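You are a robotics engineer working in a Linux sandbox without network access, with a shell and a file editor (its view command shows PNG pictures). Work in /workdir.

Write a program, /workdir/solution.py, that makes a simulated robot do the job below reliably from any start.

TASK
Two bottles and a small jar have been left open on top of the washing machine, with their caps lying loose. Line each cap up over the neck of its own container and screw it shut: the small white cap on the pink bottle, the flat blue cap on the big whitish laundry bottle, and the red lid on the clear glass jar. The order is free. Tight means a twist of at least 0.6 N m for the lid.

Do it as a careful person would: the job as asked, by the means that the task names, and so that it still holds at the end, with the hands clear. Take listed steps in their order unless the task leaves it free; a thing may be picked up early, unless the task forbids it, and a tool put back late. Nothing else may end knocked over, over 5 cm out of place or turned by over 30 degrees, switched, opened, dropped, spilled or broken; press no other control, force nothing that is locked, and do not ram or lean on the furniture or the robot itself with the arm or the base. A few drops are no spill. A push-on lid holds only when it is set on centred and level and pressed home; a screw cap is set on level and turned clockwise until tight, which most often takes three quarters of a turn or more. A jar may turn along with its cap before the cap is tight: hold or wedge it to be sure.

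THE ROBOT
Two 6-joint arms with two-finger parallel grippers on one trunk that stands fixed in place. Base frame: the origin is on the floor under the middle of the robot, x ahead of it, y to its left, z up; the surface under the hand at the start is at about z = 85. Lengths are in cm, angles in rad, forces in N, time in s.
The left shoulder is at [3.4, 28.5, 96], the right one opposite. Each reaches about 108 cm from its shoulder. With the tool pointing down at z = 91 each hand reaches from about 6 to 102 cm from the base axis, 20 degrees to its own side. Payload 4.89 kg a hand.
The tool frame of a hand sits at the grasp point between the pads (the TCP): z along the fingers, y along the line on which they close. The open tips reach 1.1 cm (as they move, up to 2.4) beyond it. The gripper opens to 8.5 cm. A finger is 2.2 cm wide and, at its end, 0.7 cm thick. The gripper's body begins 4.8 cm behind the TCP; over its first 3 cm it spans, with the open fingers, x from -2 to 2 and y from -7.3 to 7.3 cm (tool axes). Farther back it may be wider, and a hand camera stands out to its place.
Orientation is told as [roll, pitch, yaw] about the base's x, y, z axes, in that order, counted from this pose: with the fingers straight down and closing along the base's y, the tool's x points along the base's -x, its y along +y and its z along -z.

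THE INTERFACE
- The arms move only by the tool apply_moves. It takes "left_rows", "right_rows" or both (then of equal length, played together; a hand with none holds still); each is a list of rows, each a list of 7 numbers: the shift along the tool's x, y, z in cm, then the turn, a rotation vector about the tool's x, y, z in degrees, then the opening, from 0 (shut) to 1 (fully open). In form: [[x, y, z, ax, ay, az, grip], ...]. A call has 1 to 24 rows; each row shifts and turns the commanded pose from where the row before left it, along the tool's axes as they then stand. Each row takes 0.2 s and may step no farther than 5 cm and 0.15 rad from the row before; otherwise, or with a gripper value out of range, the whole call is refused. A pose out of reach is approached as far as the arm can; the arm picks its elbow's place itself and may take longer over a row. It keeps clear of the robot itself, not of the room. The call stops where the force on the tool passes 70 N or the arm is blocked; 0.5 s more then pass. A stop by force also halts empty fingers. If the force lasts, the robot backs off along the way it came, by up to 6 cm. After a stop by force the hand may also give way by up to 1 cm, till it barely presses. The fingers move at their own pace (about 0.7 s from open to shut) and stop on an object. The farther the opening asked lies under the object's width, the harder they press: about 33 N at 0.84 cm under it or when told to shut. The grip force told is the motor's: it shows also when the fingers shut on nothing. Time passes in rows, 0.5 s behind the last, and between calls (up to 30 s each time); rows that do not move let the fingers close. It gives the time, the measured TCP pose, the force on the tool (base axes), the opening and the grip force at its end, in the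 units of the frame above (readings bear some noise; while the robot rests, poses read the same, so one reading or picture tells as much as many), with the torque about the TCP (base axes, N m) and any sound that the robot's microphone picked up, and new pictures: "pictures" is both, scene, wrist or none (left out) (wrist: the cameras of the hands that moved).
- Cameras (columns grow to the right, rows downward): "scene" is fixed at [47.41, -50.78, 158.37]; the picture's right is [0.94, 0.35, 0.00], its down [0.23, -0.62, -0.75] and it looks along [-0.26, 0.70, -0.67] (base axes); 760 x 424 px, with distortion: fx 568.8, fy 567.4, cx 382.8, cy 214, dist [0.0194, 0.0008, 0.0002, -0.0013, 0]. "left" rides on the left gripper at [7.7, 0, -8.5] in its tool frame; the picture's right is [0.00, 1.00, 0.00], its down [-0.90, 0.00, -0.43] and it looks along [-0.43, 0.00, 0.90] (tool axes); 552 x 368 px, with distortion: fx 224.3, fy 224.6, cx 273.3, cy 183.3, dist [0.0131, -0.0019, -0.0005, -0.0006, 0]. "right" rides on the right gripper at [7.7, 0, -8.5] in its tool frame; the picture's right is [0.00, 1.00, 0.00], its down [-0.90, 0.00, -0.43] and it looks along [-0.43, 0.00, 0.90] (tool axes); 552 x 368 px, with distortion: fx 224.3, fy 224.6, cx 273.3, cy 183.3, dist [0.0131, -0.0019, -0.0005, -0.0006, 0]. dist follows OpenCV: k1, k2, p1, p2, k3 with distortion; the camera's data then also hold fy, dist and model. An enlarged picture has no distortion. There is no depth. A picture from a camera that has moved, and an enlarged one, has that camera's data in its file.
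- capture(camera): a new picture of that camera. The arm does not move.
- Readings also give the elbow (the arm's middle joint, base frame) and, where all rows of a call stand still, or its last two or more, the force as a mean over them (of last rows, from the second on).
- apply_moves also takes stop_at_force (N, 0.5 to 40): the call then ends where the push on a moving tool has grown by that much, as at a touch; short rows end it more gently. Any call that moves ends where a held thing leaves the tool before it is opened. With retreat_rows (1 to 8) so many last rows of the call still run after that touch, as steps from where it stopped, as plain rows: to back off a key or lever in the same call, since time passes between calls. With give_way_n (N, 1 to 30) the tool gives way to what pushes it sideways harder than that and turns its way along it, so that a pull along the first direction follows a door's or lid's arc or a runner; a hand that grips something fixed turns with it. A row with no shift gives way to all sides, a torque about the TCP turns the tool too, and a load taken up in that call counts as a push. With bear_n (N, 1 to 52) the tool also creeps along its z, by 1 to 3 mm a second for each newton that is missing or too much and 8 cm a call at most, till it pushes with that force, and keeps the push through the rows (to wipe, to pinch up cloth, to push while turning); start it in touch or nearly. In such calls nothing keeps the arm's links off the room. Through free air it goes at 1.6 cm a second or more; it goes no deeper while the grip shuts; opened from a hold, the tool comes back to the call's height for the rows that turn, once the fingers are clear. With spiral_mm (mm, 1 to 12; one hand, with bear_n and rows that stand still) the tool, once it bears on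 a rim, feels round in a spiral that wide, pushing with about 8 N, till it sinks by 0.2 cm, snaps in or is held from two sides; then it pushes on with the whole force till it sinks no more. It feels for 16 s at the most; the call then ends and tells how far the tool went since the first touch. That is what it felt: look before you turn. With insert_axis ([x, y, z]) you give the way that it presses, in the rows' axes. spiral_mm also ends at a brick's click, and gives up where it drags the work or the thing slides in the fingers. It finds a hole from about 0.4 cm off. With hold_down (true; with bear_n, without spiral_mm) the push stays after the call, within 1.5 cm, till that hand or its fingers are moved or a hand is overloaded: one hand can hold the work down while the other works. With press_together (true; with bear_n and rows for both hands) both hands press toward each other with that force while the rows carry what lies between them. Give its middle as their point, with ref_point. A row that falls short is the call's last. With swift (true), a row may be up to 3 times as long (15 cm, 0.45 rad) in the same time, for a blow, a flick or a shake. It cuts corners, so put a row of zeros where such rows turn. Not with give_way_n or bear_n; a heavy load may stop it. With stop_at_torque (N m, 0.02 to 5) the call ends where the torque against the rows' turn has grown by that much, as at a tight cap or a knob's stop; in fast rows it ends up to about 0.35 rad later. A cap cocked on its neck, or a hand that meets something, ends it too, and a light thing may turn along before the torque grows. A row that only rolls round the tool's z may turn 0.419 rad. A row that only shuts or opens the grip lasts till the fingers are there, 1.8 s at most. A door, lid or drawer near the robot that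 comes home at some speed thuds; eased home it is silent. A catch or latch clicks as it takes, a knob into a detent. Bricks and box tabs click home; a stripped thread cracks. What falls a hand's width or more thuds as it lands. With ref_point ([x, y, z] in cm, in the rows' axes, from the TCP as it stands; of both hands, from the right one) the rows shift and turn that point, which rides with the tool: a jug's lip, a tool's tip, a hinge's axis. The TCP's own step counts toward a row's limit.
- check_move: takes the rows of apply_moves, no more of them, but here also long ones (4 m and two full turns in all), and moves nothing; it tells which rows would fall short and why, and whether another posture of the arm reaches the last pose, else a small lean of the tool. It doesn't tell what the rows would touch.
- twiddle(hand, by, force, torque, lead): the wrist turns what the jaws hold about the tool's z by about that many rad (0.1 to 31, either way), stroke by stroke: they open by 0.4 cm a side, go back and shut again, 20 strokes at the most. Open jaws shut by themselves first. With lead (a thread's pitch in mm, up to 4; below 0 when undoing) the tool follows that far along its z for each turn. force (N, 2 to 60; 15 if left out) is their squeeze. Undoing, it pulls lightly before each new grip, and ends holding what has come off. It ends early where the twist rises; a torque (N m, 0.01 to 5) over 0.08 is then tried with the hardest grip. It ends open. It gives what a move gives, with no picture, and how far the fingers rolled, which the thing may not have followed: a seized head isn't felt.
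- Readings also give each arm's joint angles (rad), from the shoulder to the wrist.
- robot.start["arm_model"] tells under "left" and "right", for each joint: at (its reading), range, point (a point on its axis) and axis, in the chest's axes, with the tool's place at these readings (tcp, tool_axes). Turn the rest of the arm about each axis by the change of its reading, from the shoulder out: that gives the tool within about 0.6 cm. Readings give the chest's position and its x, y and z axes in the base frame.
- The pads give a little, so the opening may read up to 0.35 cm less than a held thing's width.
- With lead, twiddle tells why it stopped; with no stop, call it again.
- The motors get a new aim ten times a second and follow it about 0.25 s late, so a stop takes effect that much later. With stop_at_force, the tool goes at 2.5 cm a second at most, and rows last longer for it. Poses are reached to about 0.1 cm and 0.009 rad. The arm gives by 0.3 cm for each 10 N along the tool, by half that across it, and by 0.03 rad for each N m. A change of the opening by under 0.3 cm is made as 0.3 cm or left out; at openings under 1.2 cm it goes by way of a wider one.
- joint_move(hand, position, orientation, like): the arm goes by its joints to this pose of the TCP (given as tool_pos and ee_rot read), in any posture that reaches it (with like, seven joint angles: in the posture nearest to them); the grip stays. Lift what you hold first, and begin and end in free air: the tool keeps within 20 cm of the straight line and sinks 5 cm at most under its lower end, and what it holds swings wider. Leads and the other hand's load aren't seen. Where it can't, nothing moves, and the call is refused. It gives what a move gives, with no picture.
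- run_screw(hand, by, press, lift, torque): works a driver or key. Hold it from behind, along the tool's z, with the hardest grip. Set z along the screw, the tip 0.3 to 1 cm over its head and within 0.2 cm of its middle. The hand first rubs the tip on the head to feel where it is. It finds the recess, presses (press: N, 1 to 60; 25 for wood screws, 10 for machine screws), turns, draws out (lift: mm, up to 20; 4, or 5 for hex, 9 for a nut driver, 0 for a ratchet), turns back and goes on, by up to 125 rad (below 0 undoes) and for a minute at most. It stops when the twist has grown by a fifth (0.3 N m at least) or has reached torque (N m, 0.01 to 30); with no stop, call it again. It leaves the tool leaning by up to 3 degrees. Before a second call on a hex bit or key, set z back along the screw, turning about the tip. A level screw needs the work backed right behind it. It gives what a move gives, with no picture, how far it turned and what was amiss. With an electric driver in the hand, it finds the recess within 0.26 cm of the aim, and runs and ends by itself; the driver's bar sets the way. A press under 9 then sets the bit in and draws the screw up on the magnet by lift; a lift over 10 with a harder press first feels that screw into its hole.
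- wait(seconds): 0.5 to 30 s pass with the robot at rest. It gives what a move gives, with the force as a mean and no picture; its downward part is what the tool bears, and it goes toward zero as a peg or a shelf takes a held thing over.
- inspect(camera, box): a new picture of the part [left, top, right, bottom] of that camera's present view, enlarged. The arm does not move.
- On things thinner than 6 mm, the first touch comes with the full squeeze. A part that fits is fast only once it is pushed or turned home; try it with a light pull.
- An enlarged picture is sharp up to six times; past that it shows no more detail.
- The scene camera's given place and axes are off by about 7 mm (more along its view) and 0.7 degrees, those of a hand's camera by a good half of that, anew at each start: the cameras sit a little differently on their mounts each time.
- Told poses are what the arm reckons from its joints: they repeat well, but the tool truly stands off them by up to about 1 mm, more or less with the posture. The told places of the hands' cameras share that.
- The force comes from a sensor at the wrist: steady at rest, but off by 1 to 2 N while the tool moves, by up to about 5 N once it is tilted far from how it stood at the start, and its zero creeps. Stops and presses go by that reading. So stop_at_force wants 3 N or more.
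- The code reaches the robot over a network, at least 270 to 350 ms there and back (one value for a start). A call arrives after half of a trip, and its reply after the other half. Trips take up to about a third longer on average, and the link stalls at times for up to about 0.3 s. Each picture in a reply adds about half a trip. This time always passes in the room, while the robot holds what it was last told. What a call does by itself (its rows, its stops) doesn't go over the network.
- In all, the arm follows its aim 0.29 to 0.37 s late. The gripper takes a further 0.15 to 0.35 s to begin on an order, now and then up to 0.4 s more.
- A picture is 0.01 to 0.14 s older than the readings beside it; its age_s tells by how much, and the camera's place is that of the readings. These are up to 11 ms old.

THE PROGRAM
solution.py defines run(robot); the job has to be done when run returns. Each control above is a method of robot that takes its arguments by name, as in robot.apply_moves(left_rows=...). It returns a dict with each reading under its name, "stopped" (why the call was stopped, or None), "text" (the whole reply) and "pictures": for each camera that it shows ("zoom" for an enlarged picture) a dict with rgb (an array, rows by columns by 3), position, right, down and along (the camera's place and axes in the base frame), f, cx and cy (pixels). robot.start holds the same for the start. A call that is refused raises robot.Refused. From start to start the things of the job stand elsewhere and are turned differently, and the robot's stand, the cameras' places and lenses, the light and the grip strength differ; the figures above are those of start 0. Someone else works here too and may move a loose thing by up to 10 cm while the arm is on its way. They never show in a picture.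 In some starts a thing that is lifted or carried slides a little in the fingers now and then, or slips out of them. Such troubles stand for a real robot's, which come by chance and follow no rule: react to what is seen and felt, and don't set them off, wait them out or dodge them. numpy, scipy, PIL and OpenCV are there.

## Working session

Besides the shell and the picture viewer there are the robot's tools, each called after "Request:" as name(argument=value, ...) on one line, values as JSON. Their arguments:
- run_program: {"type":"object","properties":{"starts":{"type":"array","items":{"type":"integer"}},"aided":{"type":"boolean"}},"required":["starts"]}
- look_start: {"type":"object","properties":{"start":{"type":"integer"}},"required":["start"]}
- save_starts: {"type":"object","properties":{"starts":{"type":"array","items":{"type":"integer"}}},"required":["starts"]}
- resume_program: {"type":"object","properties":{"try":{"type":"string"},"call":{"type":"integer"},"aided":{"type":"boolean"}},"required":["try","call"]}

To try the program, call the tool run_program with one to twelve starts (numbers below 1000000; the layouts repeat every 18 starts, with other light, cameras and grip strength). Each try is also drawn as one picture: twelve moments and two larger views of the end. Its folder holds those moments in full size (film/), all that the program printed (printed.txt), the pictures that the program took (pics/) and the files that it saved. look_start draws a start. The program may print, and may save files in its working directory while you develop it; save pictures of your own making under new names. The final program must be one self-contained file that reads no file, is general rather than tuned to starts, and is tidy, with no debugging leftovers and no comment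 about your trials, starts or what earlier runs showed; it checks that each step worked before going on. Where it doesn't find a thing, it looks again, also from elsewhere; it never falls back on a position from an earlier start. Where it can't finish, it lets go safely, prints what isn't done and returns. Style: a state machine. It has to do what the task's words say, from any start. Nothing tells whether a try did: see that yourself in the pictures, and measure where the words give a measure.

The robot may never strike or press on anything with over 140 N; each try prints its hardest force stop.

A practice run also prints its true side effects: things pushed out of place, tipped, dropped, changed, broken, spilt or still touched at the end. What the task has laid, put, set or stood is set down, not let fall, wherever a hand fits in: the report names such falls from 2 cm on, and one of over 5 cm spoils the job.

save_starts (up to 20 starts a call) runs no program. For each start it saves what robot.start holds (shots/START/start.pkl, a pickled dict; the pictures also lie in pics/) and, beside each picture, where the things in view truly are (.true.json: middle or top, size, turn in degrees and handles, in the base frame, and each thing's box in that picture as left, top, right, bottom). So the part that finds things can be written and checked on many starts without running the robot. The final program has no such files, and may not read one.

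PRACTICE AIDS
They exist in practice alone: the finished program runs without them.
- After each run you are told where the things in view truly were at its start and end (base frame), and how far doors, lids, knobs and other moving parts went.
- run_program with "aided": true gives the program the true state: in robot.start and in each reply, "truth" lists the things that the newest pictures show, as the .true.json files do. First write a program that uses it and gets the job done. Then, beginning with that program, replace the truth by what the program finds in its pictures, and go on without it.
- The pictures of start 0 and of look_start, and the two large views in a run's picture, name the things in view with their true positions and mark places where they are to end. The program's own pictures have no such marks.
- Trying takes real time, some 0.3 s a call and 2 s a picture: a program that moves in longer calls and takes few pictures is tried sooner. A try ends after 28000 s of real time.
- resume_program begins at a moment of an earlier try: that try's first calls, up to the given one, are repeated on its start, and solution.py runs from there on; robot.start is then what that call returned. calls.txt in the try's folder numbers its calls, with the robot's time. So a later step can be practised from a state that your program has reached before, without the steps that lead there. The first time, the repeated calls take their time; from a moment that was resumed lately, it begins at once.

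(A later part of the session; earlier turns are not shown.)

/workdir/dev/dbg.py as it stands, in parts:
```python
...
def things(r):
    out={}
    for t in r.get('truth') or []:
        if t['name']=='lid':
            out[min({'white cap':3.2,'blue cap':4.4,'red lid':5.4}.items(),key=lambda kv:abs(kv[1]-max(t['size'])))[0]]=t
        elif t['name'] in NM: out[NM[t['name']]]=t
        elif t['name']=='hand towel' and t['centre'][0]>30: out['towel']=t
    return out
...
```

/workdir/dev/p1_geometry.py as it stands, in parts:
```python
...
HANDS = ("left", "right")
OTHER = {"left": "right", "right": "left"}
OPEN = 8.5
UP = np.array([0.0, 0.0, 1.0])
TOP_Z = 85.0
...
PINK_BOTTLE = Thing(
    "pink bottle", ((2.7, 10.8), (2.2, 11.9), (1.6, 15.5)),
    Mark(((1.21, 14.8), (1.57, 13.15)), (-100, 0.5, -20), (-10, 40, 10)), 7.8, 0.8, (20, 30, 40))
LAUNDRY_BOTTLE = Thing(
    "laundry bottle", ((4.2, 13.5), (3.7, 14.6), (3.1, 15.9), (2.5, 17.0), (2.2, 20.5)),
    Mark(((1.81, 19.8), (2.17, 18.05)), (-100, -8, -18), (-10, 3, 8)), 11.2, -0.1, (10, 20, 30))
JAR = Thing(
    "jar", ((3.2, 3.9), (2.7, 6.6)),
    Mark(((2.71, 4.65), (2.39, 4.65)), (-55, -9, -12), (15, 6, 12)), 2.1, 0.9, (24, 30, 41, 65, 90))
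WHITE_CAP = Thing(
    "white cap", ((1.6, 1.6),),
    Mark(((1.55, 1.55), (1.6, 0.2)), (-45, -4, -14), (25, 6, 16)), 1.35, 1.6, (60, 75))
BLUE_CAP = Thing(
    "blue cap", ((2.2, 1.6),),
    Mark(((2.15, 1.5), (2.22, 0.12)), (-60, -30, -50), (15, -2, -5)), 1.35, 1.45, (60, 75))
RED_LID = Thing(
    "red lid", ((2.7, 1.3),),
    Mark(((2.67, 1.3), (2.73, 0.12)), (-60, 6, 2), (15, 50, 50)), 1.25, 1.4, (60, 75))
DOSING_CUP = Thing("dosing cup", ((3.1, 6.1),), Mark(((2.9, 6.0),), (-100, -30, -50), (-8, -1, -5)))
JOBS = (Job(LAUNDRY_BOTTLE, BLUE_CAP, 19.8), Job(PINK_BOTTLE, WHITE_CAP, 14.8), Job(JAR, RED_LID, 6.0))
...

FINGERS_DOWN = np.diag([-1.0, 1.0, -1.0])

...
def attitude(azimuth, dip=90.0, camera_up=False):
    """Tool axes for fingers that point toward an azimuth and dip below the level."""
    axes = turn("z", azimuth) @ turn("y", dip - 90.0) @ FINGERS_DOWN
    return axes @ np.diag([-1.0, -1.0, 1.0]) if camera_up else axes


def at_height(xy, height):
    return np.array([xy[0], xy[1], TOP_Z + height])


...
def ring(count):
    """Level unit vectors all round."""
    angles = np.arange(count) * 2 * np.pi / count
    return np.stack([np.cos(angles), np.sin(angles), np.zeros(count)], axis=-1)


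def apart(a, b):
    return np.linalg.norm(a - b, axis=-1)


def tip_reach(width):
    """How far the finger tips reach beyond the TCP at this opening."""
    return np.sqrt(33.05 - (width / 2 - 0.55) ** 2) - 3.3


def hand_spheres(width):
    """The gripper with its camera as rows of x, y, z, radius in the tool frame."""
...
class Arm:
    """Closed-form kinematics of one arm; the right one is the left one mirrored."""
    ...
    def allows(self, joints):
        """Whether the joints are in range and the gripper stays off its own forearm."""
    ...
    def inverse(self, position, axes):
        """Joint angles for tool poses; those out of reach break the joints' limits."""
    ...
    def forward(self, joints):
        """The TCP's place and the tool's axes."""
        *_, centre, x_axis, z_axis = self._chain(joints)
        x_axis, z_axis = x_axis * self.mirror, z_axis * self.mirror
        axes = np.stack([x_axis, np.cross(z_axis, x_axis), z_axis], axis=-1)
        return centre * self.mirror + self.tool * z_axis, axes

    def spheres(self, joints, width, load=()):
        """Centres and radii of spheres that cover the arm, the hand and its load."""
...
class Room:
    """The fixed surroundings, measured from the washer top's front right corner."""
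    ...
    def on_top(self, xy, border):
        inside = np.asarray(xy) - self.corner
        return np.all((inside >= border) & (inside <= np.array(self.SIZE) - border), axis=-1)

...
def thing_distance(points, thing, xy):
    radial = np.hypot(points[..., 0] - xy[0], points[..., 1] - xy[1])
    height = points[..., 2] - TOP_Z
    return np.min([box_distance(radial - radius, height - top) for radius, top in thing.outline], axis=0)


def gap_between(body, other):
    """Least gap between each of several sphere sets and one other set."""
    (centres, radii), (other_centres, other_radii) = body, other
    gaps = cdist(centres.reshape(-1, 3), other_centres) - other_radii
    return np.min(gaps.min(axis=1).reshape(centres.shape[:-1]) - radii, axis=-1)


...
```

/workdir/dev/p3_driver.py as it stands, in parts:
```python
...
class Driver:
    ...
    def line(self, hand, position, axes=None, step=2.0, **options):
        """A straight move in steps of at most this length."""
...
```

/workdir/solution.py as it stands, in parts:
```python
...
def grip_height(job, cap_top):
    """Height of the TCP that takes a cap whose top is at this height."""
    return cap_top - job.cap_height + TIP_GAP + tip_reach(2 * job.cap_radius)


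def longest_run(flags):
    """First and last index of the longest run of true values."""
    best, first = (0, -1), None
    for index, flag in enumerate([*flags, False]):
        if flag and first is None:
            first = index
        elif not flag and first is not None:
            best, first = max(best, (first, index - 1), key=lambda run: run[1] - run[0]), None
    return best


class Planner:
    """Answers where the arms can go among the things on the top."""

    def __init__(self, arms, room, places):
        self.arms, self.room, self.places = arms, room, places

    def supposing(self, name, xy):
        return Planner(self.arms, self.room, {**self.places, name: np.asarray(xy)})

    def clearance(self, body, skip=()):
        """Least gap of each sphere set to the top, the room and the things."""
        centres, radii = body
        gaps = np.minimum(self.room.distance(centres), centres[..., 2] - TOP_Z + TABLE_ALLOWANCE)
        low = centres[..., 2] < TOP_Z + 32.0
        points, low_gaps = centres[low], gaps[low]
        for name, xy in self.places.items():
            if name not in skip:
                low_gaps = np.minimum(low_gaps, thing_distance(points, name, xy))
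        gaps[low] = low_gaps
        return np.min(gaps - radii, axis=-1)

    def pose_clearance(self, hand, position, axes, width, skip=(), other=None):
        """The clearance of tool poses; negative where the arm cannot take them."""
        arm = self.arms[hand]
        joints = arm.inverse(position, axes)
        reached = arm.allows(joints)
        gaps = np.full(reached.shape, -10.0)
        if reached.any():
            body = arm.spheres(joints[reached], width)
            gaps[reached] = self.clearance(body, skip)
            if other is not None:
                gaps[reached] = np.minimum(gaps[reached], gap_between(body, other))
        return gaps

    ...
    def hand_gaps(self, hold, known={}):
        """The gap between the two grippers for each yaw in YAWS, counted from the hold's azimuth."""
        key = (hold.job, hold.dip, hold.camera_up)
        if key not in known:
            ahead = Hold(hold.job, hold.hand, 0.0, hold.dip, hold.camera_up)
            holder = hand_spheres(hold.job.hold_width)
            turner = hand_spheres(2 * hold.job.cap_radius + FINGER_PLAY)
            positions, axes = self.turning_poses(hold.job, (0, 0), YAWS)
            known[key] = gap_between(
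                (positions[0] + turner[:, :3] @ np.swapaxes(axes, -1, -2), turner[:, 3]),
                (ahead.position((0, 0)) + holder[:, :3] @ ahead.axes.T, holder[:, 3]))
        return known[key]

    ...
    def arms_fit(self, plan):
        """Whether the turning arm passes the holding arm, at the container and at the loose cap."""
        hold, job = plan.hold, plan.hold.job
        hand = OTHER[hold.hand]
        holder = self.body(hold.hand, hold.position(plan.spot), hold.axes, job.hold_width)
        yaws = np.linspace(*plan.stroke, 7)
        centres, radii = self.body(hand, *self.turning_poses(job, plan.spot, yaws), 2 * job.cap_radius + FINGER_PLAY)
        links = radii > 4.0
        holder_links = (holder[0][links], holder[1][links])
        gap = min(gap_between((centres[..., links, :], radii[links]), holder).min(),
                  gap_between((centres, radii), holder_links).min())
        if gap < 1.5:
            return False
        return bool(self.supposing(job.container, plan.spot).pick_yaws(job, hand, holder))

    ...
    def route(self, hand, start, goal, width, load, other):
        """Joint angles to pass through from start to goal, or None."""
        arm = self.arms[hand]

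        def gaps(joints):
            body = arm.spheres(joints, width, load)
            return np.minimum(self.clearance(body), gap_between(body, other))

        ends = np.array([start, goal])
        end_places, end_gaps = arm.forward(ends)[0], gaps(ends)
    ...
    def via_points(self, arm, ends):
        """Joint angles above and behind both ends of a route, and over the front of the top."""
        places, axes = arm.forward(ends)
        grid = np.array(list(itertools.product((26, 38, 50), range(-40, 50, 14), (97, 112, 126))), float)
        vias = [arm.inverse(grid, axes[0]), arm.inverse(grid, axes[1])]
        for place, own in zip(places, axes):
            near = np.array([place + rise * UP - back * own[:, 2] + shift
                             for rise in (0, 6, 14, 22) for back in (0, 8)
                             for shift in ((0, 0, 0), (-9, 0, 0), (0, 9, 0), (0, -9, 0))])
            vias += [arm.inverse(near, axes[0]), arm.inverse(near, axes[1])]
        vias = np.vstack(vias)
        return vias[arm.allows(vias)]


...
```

```bash
cd /workdir && cat > dev/p2_planning.py <<'E'


# -------------------------------------------------------------------- planning

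TABLE_ALLOWANCE = 1.5    # the top is flat and well known, so it needs less margin
WORK_MARGIN = 1.0        # least gap to other things at slow, checked poses
TRAVEL_MARGIN = 2.5
HAND_MARGIN = 0.25       # least gap between the two grippers at work
STAND_OFF = 8.0          # a holding hand closes in from this far back
CARRY_HEIGHT = 0.4       # open containers are moved just clear of the top
HOVER = 3.0              # a hand waits this far above the place where it works on a cap
TIP_GAP = 0.25           # finger tips stay this far above a cap's lower edge
CAP_SEATED = 0.65        # a cap's top over the rim when it is set on
CAP_TIGHT = 0.38         # and when it is screwed down
FINGER_PLAY = 1.2        # the opening beyond a cap's width between strokes
PICK_PLAY = 2.0          # and when it is picked up
YAWS = np.arange(-180, 180, 7.5)
LEAST_STROKE = 45.0


@dataclass(frozen=True)
class Hold:
    """A way to hold a thing that stands on the top."""
    thing: Thing
    hand: str
    azimuth: float
    dip: float
    camera_up: bool

    @functools.cached_property
    def axes(self):
        return attitude(self.azimuth, self.dip, self.camera_up)

    @property
    def opening(self):
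        return min(OPEN, 2 * self.thing.radius + 2.6)

    def position(self, xy, back=0.0):
        return at_height(xy, self.thing.hold_height) - (self.thing.hold_ahead + back) * self.axes[:, 2]


@dataclass
class Plan:
    """How a thing is held and where it is to stand; with a job, its cap is screwed on there."""
    hold: Hold
    spot: np.ndarray
    job: Job = None
    stroke: tuple = ()   # the turning hand's yaw at the start and the end of a stroke

    @property
    def turner(self):
        return OTHER[self.hold.hand]


def grip_height(cap, top):
    """Height of the TCP that takes a cap whose top is at this height."""
    return top - cap.height + TIP_GAP + tip_reach(2 * cap.radius)


def turning_poses(job, xy, yaws):
    """The turning hand's lowest and highest place above a container, and its axes at each yaw."""
    height = grip_height(job.cap, job.rim + CAP_SEATED)
    positions = np.array([[at_height(xy, height - 0.3)], [at_height(xy, height + HOVER)]])
    return positions, np.array([attitude(yaw) for yaw in yaws])


@functools.lru_cache(maxsize=None)
def hand_gaps(job, dip, camera_up):
    """The gap between the two grippers for each yaw in YAWS, counted from the hold's azimuth."""
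    hold = Hold(job.container, "", 0.0, dip, camera_up)
    holder, turner = hand_spheres(2 * job.container.radius), hand_spheres(2 * job.cap.radius + FINGER_PLAY)
    positions, axes = turning_poses(job, (0, 0), YAWS)
    return gap_between((positions[0] + turner[:, :3] @ np.swapaxes(axes, -1, -2), turner[:, 3]),
                       (hold.position((0, 0)) + holder[:, :3] @ hold.axes.T, holder[:, 3]))


def longest_run(flags):
    """First and last index of the longest run of true values."""
    turns = np.flatnonzero(np.diff(np.concatenate([[0], flags, [0]]))).reshape(-1, 2)
    return max(turns - (0, 1), key=np.ptp, default=(0, 0))


@dataclass
class Planner:
    """Answers where the arms can go among the things on the top."""
    arms: dict
    room: Room
    places: dict
    floor: float = TOP_Z - TABLE_ALLOWANCE
    failed: frozenset = frozenset()   # holds that did not work

    def supposing(self, thing, xy):
        return replace(self, places={**self.places, thing: xy})

    def clearance(self, body, skip=()):
        """Least gap of each sphere set to the top, the room and the things."""
        centres, radii = body
        gaps = np.minimum(self.room.distance(centres), centres[..., 2] - self.floor)
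        low = centres[..., 2] < TOP_Z + 32.0
        points, low_gaps = centres[low], gaps[low]
        for thing, xy in self.places.items():
            if thing not in skip:
                low_gaps = np.minimum(low_gaps, thing_distance(points, thing, xy))
        gaps[low] = low_gaps
        return np.min(gaps - radii, axis=-1)

    def pose_clearance(self, hand, position, axes, width, skip=(), other=None):
        """The clearance of tool poses; negative where the arm cannot take them."""
        arm = self.arms[hand]
        joints = arm.inverse(position, axes)
        reached = arm.allows(joints)
        gaps = np.full(reached.shape, -10.0)
        if reached.any():
            body = arm.spheres(joints[reached], width)
            gaps[reached] = self.clearance(body, skip)
            if other is not None:
                gaps[reached] = np.minimum(gaps[reached], gap_between(body, other))
        return gaps

    def body(self, hand, position, axes, width):
        arm = self.arms[hand]
        return arm.spheres(arm.inverse(position, axes), width)

    # ---- holding and moving things

    def hold_clearance(self, holds, stations):
        """Least gap of each hold (all of one hand on one thing) over stations of (xy, distance back)."""
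        if not holds:
            return np.zeros(0)
        first = holds[0]
        axes = np.array([hold.axes for hold in holds])[:, None]
        crossings = np.array([at_height(xy, first.thing.hold_height) for xy, _ in stations])
        backs = np.array([[first.thing.hold_ahead + back] for _, back in stations])
        gaps = self.pose_clearance(first.hand, crossings - backs * axes[..., 2], axes, first.opening, [first.thing])
        return gaps.min(axis=1)

    def holds(self, thing, hand):
        """The holds that can close in on a thing where it stands, and their clearances."""
        holds = [Hold(thing, hand, azimuth, dip, camera_up)
                 for azimuth in YAWS for dip in thing.hold_dips for camera_up in (False, True)[:1 + (dip < 90)]]
        gaps = self.hold_clearance(holds, [(self.places[thing], part * STAND_OFF) for part in (0.0, 0.5, 1.0)])
        usable = [gap >= WORK_MARGIN and hold not in self.failed for hold, gap in zip(holds, gaps)]
        return list(itertools.compress(holds, usable)), gaps[usable]

    def carry_clearance(self, holds, spot):
        """Least gap of each hold on the straight way to a spot and as it leaves there."""
        start = self.places[holds[0].thing]
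        way = np.linspace(start, spot, int(apart(start, spot) / 3.5) + 2)[1:]
        return self.hold_clearance(holds, [(xy, 0.0) for xy in way] + [(spot, STAND_OFF / 2), (spot, STAND_OFF)])

    def elbow_room(self, thing, spots):
        """The gap from a thing at each spot to the nearest other thing."""
        gaps = [apart(spots, xy) - thing.radius - other.radius for other, xy in self.places.items() if other != thing]
        return np.min([*gaps, np.full(spots.shape[:-1], 14.0)], axis=0)

    def free_way(self, thing, spots):
        """Whether a thing passes the others on its straight way to each spot."""
        gaps = self.elbow_room(thing, np.linspace(self.places[thing], spots, 16))
        return np.all(gaps >= np.minimum(WORK_MARGIN, gaps[0]), axis=0)

    def spots_near(self, thing, distances):
        """Spots at these distances that a thing can be moved to in a straight line."""
        spots = self.places[thing] + np.vstack([distance * ring(18)[:, :2] for distance in distances])
        return spots[self.room.on_top(spots, thing.radius + 3.0) & self.free_way(thing, spots)]

    def shift(self, thing, spots, wanted=lambda planner: True):
        """A plan to move a thing to the first of these spots that it can get to and where it is wanted."""
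        usable = [(holds, gaps) for holds, gaps in (self.holds(thing, hand) for hand in HANDS) if holds]
        tried = 0
        for spot in spots if usable else ():
            rated = [(min(gap, carry, 3.0) + hold.dip / 200, hold) for holds, gaps in usable
                     for hold, gap, carry in zip(holds, gaps, self.carry_clearance(holds, spot)) if carry >= WORK_MARGIN]
            if rated and wanted(self.supposing(thing, spot)):
                return Plan(max(rated, key=lambda item: item[0])[1], spot)
            tried += bool(rated)
            if tried > 40:
                break
        return None

    def shift_aside(self, thing, wanted):
        """A plan to move a thing to a roomy spot near the robot."""
        spots = self.spots_near(thing, (4.0, 7.0, 10.0, 14.0, 18.0, 23.0))
        marks = self.elbow_room(thing, spots) - 0.2 * apart(spots, self.places[thing]) - 0.3 * np.abs(spots[:, 0] - 46)
        return self.shift(thing, spots[np.argsort(-marks)], wanted)

    def make_room(self, job):
        """A plan that clears the way for a job: moves its cap, its container or a neighbour."""
        def cap_is_free(planner):
            return any(planner.pick_yaws(job.cap, hand, margin=2.0) for hand in HANDS)

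        if job.cap in self.places and not cap_is_free(self):
            cramped, plan = job.cap, self.shift_aside(job.cap, cap_is_free)
        else:
            cramped, plan = job.container, self.shift_aside(job.container, lambda planner: planner.capping(job, ()))
        xy = self.places[cramped]
        for other in sorted(self.places, key=lambda other: apart(self.places[other], xy)):
            distance = apart(self.places[other], xy)
            if not plan and other.hold_dips and 0 < distance < 22:
                plan = self.shift_aside(other, lambda planner: apart(planner.places[other], xy) > distance + 5)
        return plan

    # ---- turning caps

    def yaws_above(self, hand, xy):
        """The yaws that a hand above xy can take, in clockwise order."""
        arm = self.arms[hand]
        middle = -np.degrees(arm.inverse(at_height(xy, 15.0), attitude(0.0))[5]) * arm.mirror[1]
        return 7.5 * np.round(middle / 7.5) + np.arange(165.0, -166.0, -7.5)

    def pick_yaws(self, cap, hand, other=None, margin=WORK_MARGIN):
        """Yaws at which a hand can take a cap from the top, the best first."""
        xy = self.places[cap]
        yaws = self.yaws_above(hand, xy)
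        positions = np.array([[at_height(xy, grip_height(cap, cap.height) + rise)] for rise in (0.0, HOVER)])
        axes = np.array([attitude(yaw) for yaw in yaws])
        gaps = self.pose_clearance(hand, positions[1], axes, 2 * cap.radius + PICK_PLAY, [cap], other)
        lowered = replace(self, floor=0.0).pose_clearance(hand, positions[0], axes, 2 * cap.radius + PICK_PLAY, [cap], other)
        gaps = np.minimum(np.minimum(gaps, lowered), 4.0)
        order = np.argsort(-gaps + np.abs(yaws - np.median(yaws)) / 500)
        return [yaws[i] for i in order if gaps[i] >= margin]

    def best_stroke(self, job, hold, yaws, gaps):
        """The best stroke beside a hold: its margin, a mark for its length, and its yaws."""
        between = np.interp(yaws - hold.azimuth, YAWS, hand_gaps(job, hold.dip, hold.camera_up), period=360)
        for margin in (2.5, 1.7, WORK_MARGIN):
            first, last = longest_run((gaps >= margin) & (between >= HAND_MARGIN * margin / WORK_MARGIN))
            if yaws[first] - yaws[last] >= LEAST_STROKE:
                return margin, min(yaws[first] - yaws[last], 150.0) / 150.0, (yaws[first], yaws[last])
        return None

    def capping(self, job, distances=(3.0, 5.5, 8.0, 11.0, 14.0, 18.0)):
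        """The best plan to shut a container; the holding hand moves it only where that gains room."""
        thing, rated = job.container, []
        spots = [self.places[thing], *(self.spots_near(thing, distances) if distances else ())]
        for hand in HANDS:
            if job.cap in self.places and not self.pick_yaws(job.cap, OTHER[hand]):
                continue
            holds, gaps = self.holds(thing, hand)
            beside = [hand_gaps(job, hold.dip, hold.camera_up).max() >= HAND_MARGIN for hold in holds]
            holds, gaps = list(itertools.compress(holds, beside)), gaps[beside]
            for spot in spots if holds else ():
                yaws = self.yaws_above(OTHER[hand], spot)
                turning = self.pose_clearance(OTHER[hand], *turning_poses(job, spot, yaws),
                                              2 * job.cap.radius + FINGER_PLAY, [thing]).min(axis=0)
                if np.sum(turning >= WORK_MARGIN) * 7.5 <= LEAST_STROKE:
                    continue
                moved = apart(spot, spots[0])
                for hold, gap in zip(holds, np.minimum(gaps, self.carry_clearance(holds, spot))):
                    stroke = gap >= WORK_MARGIN and self.best_stroke(job, hold, yaws, turning)
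                    if stroke:
                        mark = min(gap, stroke[0]) + 0.6 * stroke[1] - 0.03 * moved - 0.6 * (moved > 0)
                        rated.append((mark, Plan(hold, spot, job, stroke[2])))
        rated.sort(key=lambda item: -item[0])
        best = rated[:30] + rated[30::len(rated) // 40 + 1]
        return next((plan for _, plan in best if self.arms_fit(plan)), None)

    def arms_fit(self, plan):
        """Whether the turning arm passes the holding arm, at the container and at the loose cap."""
        hold, job = plan.hold, plan.job
        holder = self.body(hold.hand, hold.position(plan.spot), hold.axes, 2 * job.container.radius)
        poses = turning_poses(job, plan.spot, np.linspace(*plan.stroke, 7))
        centres, radii = self.body(plan.turner, *poses, 2 * job.cap.radius + FINGER_PLAY)
        links = radii > 4.0
        gap = min(gap_between((centres[..., links, :], radii[links]), holder).min(),
                  gap_between((centres, radii), (holder[0][links], holder[1][links])).min())
        moved = self.supposing(job.container, plan.spot)
        return gap >= 1.5 and (job.cap not in self.places or bool(moved.pick_yaws(job.cap, plan.turner, holder)))

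    # ---- looking

    def viewpoints(self, hand, joints, thing, mark, other):
        """Tool poses from which a hand's camera has a free view of a thing, the best first."""
        arm, target = self.arms[hand], at_height(self.places[thing], mark.height)
        choices = np.array(list(itertools.product(range(-180, 180, 30), (90, 65), (18, 24, 32, 40))), float)
        axes = np.array([attitude(azimuth, dip) for azimuth, dip, _ in choices])
        eyes = target - choices[:, 2:] * (axes @ (-0.26, 0.0, 0.97))
        positions = eyes - axes @ CAMERA_PLACE
        lines = np.linspace(eyes[:, None], target + mark.radii[0] * ring(4), 30, axis=1)[:, 4:].reshape(len(eyes), -1, 3)
        sight = lines, np.zeros(lines.shape[1])
        free = ((self.pose_clearance(hand, positions, axes, OPEN, other=other) >= TRAVEL_MARGIN + 1.0)
                & (np.minimum(self.clearance(sight, [thing]), gap_between(sight, other)) >= 0.4))
        costs = choices[:, 2] - 0.3 * choices[:, 1] + 4.0 * apart(arm.inverse(positions, axes), joints)
        return [(positions[i], axes[i]) for i in np.argsort(costs) if free[i]]

    # ---- travel

    def route(self, hand, start, goal, width, load, other):
        """Joint angles to pass through from start to goal, or None."""
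        arm = self.arms[hand]

        def gaps(joints):
            body = arm.spheres(joints, width, load)
            return np.minimum(self.clearance(body), gap_between(body, other))

        ends = np.array([start, goal])
        end_places, end_gaps = arm.forward(ends)[0], gaps(ends)

        def free(joints):
            from_ends = apart(arm.forward(joints)[0][:, None], end_places)
            return gaps(joints) >= np.minimum(TRAVEL_MARGIN, np.min(end_gaps - 0.3 + 0.12 * from_ends, axis=1))

        vias = self.via_points(arm, ends)
        nodes = np.vstack([ends, vias[free(vias)]])
        places = arm.forward(nodes)[0]
        costs = cdist(places, places) + 8.0 * cdist(nodes, nodes) + 6.0
        queue, came_from = [(costs[0, 1], 0.0, 0, 0)], {}
        for _ in range(2500):
            if not queue:
                break
            _, cost, node, parent = heapq.heappop(queue)
            if node in came_from:
                continue
            if not free(np.linspace(nodes[parent], nodes[node], int(costs[parent, node] / 1.5))).all():
                continue
            came_from[node] = parent
            if node == 1:
                path = [1]
                while path[-1] != 0:
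                    path.append(came_from[path[-1]])
                return nodes[path[::-1]]
            for after in set(range(len(nodes))) - set(came_from):
                total = cost + costs[node, after]
                heapq.heappush(queue, (total + 1.3 * costs[after, 1] * (after != 1), total, after, node))
        return None

    @staticmethod
    def via_points(arm, ends):
        """Joint angles above and behind both ends of a route, and over the front of the top."""
        places, axes = arm.forward(ends)
        grid = np.array(list(itertools.product((26, 38, 50), range(-40, 50, 14), (97, 112, 126))), float)
        vias = [arm.inverse(grid, axes[0]), arm.inverse(grid, axes[1])]
        for place, own in zip(places, axes):
            near = np.array([place + rise * UP - back * own[:, 2] + shift
                             for rise in (0, 6, 14, 22) for back in (0, 8)
                             for shift in ((0, 0, 0), (-9, 0, 0), (0, 9, 0), (0, -9, 0))])
            vias += [arm.inverse(near, axes[0]), arm.inverse(near, axes[1])]
        vias = np.vstack(vias)
        return vias[arm.allows(vias)]
E
sed -i 's/^FINGERS_DOWN = np.diag(\[-1.0, 1.0, -1.0\])/&\nCAMERA_PLACE = np.array([7.7, 0.0, -8.5])   # of a hand camera, in the tool frame/' dev/p1_geometry.py
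cat > dev/t2.py <<'E'
import pickle,sys,json,time,glob
exec(open('dev/p1_geometry.py').read()+open('dev/p2_planning.py').read())
np.set_printoptions(precision=1,suppress=True,linewidth=200)
NM={'polish remover bottle':PINK_BOTTLE,'laundry liquid bottle':LAUNDRY_BOTTLE,'blend jar':JAR}
def layout(s):
    P={}
    for f in glob.glob(f'shots/{s}/pics/000_*.true.json'):
        for t in json.load(open(f))['things']:
            if t['name']=='lid': P[{3.2:WHITE_CAP,4.4:BLUE_CAP,5.4:RED_LID}[t['size'][0]]]=np.array(t['centre'][:2])
            elif t['name'] in NM: P[NM[t['name']]]=np.array(t['centre'][:2])
            elif t['name']=='hand towel' and t['centre'][0]>30: off=np.array(t['centre'][:2])-[61.5,58.3]
    P[DOSING_CUP]=np.array([70,-8])+off
    return P,np.array([26,-18])+off
def fmt(p,P):
    h=p.hold
    return f"{'CAP' if p.job else 'shift'} {h.thing.name[:4]} {h.hand[0]} az{h.azimuth:.0f} d{h.dip}{'u' if h.camera_up else ''} {p.spot-P[h.thing] if apart(p.spot,P[h.thing]) else ''}"+(f" s{p.stroke[0]-p.stroke[1]:.0f}" if p.job else '')
if __name__=='__main__':
  st=pickle.load(open('shots/0/start.pkl','rb'))
  A={h:Arm(h,st) for h in HANDS}
  for s in map(int,sys.argv[1:]):
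    P,c=layout(s); pl=Planner(A,Room(c),P); todo=list(JOBS); o=[]; t=time.time()
    for k in range(9):
        if not todo: break
        p=next(filter(None,itertools.chain((pl.capping(j) for j in todo),(pl.make_room(j) for j in todo))),None)
        if not p: o.append('STUCK'); break
        o.append(fmt(p,P))
        if p.job: todo.remove(p.job); del P[p.job.cap]
        else: P[p.hold.thing]=p.spot
    print(s,' | '.join(o),'%.0fs'%(time.time()-t),flush=True)
E
export OMP_NUM_THREADS=1 OPENBLAS_NUM_THREADS=1; (python3 dev/t2.py 0 1 2 3 4 5 6 7 8 > v/o1.txt &  python3 dev/t2.py 9 10 11 12 13 14 15 16 17 > v/o2.txt; wait); cat v/o1.txt v/o2.txt
```

```text
0 CAP laun l az-128 d10 [-1.5  2.6] s330 | CAP pink r az142 d30  s330 | shift jar l az0 d41u [-10.   0.] | CAP jar l az-82 d24u  s60 5s
1 CAP laun r az-8 d20  s330 | CAP pink l az15 d30 [-16.9   6.2] s330 | shift jar l az0 d65 [-16.9   6.2] | CAP jar r az142 d24u  s60 5s
2 CAP laun l az-22 d20 [-2.3 -1.9] s330 | shift whit r az-8 d60 [-7.  12.1] | shift pink l az15 d40 [-13.8  11.6] | CAP pink r az142 d40  s60 | shift jar l az-112 d65u [-16.9   6.2] | CAP jar l az-158 d24u  s60 6s
3 CAP laun r az45 d20 [-10.3   3.8] s330 | CAP pink l az0 d30 [-1.5  2.6] s330 | shift pink r az38 d40 [-7.  12.1] | shift jar r az-75 d65u [-16.9  -6.2] | CAP jar l az-150 d24u  s60 7s
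4 CAP laun r az-15 d20 [-8.4 -7.1] s330 | CAP pink l az8 d30  s330 | shift jar r az22 d65 [-21.6  -7.9] | CAP jar l az-165 d24u  s60 5s
5 CAP laun l az-8 d20 [-7.5  2.7] s330 | CAP pink l az15 d30 [-18.   0.] s330 | CAP jar l az-82 d24u  s105 3s
6 CAP laun r az0 d20 [-7.5  2.7] s330 | CAP pink r az142 d40  s60 | CAP jar l az-135 d24u  s60 4s
7 CAP laun l az-128 d10u [-2.8  1. ] s330 | CAP pink l az0 d30  s330 | shift pink l az60 d40 [-3.5  6.1] | shift jar r az-52 d65u [-16.9  -6.2] | CAP jar l az-150 d24u  s60 14s
8 CAP laun r az30 d20 [-3.  0.] s330 | CAP pink l az-30 d30 [-13.2   4.8] s330 | shift pink l az-38 d40 [-16.9   6.2] | shift laun l az-38 d30 [-6.6  2.4] | shift jar r az-82 d65u [ -9.  -15.6] | CAP jar r az60 d24u  s60 11s
9 CAP laun l az-142 d10  s330 | CAP jar l az-142 d24u  s45 | shift whit r az0 d75 [-7.  12.1] | CAP pink l az15 d30  s330 4s
10 CAP laun r az-15 d20 [-7.5  2.7] s330 | CAP pink l az-38 d40 [-16.9   6.2] s60 | shift jar l az22 d65 [-14.   0.] | CAP jar l az-68 d24u  s60 4s
11 CAP laun r az-15 d20  s330 | CAP pink l az-150 d30  s330 | CAP jar l az-112 d24u [-4.2  3.5] s60 4s
12 CAP laun l az-142 d20  s330 | CAP pink l az-45 d30  s330 | CAP jar l az-135 d24u  s60 5s
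13 CAP laun r az-15 d20 [-1.5  2.6] s330 | CAP pink l az-142 d20  s330 | CAP jar l az-112 d24u [-6.1 -5.1] s60 4s
14 CAP laun l az-22 d20 [-6.1  5.1] s330 | CAP pink l az15 d30 [-7.5 -2.7] s330 | shift jar l az30 d65 [-13.2  -4.8] | CAP jar l az-180 d24u  s60 4s
15 CAP laun l az-128 d10 [-0.5  3. ] s330 | CAP pink l az-52 d30  s330 | CAP jar l az-150 d24u  s60 4s
16 CAP laun l az-8 d20 [-5.5  9.5] s330 | CAP pink l az15 d30 [-16.9   6.2] s330 | shift jar l az8 d65 [-14.   0.] | CAP jar l az-68 d24u  s60 4s
17 CAP laun l az-142 d10  s330 | CAP pink l az0 d30 [-14.   0.] s330 | CAP jar l az-112 d24u [0.5 3. ] s60 3s
```

```bash
cd /workdir && grep -ho "STOP.*" runs/00*/printed.txt | cut -c1-330 | sed 's/|.*//; s/\(pink\|laun\|jar\|whit\|blue\|red\) .*//' | sort | uniq -c | sort -rn | head -12; grep -h "stop=[^N]" runs/00*/printed.txt | sed 's/.*stop=//' | sort | uniq -c | head; grep -h " ran \|^ran\|^set\|^spiral" runs/008*/printed.txt | cut -c1-150
```

```text
      2 STOP the twist at the wrist rose to the torque asked for ['fingers rolled: 0.017', 'strokes: 2', 'stopped: the twist at the wrist rose to the torque asked for'] 
      2 STOP the jaws are shut, and hold nothing ['fingers rolled: 0.0', 'strokes: 0', 'stopped: the jaws are shut, and hold nothing'] 
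      2 STOP stopped in row 8 (right hand): the force on the tool changed 
      1 STOP the twist at the wrist rose to the torque asked for ['fingers rolled: 0.105', 'strokes: 2', 'stopped: the twist at the wrist rose to the torque asked for'] 
      1 STOP the grip shut on nothing ['heard: thud', 'fingers rolled: 0.716', 'strokes: 1', 'stopped: the grip shut on nothing'] 
      1 STOP stopped in row 8 (left hand): the force on the tool changed  
      1 STOP stopped in row 7 (right hand): the force on the tool passed  ['stops so far: 1, the hardest at 74 N'] 
      1 STOP stopped in row 3 (right hand): it sank and bears again, or i ['the right tool went since the first touch: [-0.28, -0.21, -0.95]'] 
      1 STOP stopped in row 3 (right hand): it sank and bears again, or i ['the right tool went since the first touch: [-0.17, -0.24, -0.95]'] 
      1 STOP stopped in row 14 (right hand): the torque grew by the amoun 
      1 STOP stopped in row 13 (right hand): the torque grew by the amoun 
      1 STOP stopped in row 11 (right hand): the force on the tool change 
      1 stopped in row 10 (left hand): the force on the tool changed by as much as was asked; the commanded pose now lies on the row's line, as far along as the tool got
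set t=59.9 r p=[51.84, -2.15, 107.23] yaw=-165.0 F=[0.3, 0.0, 0.4] T=[-0.01, 0.05, 0.01] w=4.32 g=39.4 STOP stopped in row 8 (right hand): the force o
spiral t=66.1 r p=[51.68, -2.38, 106.31] yaw=-165.0 F=[0.6, -0.6, 0.9] T=[0.0, 0.02, -0.02] w=4.32 g=39.2 STOP stopped in row 3 (right hand): it sank 
ran t=77.1 r p=[51.78, -2.39, 105.89] yaw=0.3 F=[1.1, 0.7, 7.5] T=[0.35, 0.13, 0.05] w=4.32 g=39.0 laun [51.7, -2.4, 94.9] yaw 117.0 tilt 0 | blue [51
ran t=80.8 r p=[51.77, -2.38, 105.84] yaw=-53.1 F=[0.4, 0.0, 0.1] T=[0.07, 0.0, -0.34] w=4.32 g=38.7 STOP stopped in row 13 (right hand): the torque g
set t=221.3 r p=[49.99, 22.91, 102.43] yaw=-149.6 F=[-0.1, -0.3, 0.4] T=[0.03, 0.01, -0.01] w=3.13 g=39.9 STOP stopped in row 8 (right hand): the forc
spiral t=230.7 r p=[49.75, 22.72, 101.47] yaw=-149.7 F=[0.3, -0.4, 0.6] T=[0.1, 0.01, 0.01] w=3.13 g=39.8 STOP stopped in row 3 (right hand): it sank 
ran t=240.9 r p=[49.82, 22.69, 101.05] yaw=15.4 F=[-0.6, 0.3, 7.4] T=[-0.17, -0.09, 0.03] w=3.13 g=40.0 pink [49.8, 22.7, 92.4] yaw -73.0 tilt 0 | whi
ran t=244.9 r p=[49.75, 22.66, 101.01] yaw=-43.9 F=[-0.3, 0.3, 1.0] T=[0.05, 0.01, -0.2] w=3.13 g=39.9 STOP stopped in row 14 (right hand): the torque
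```

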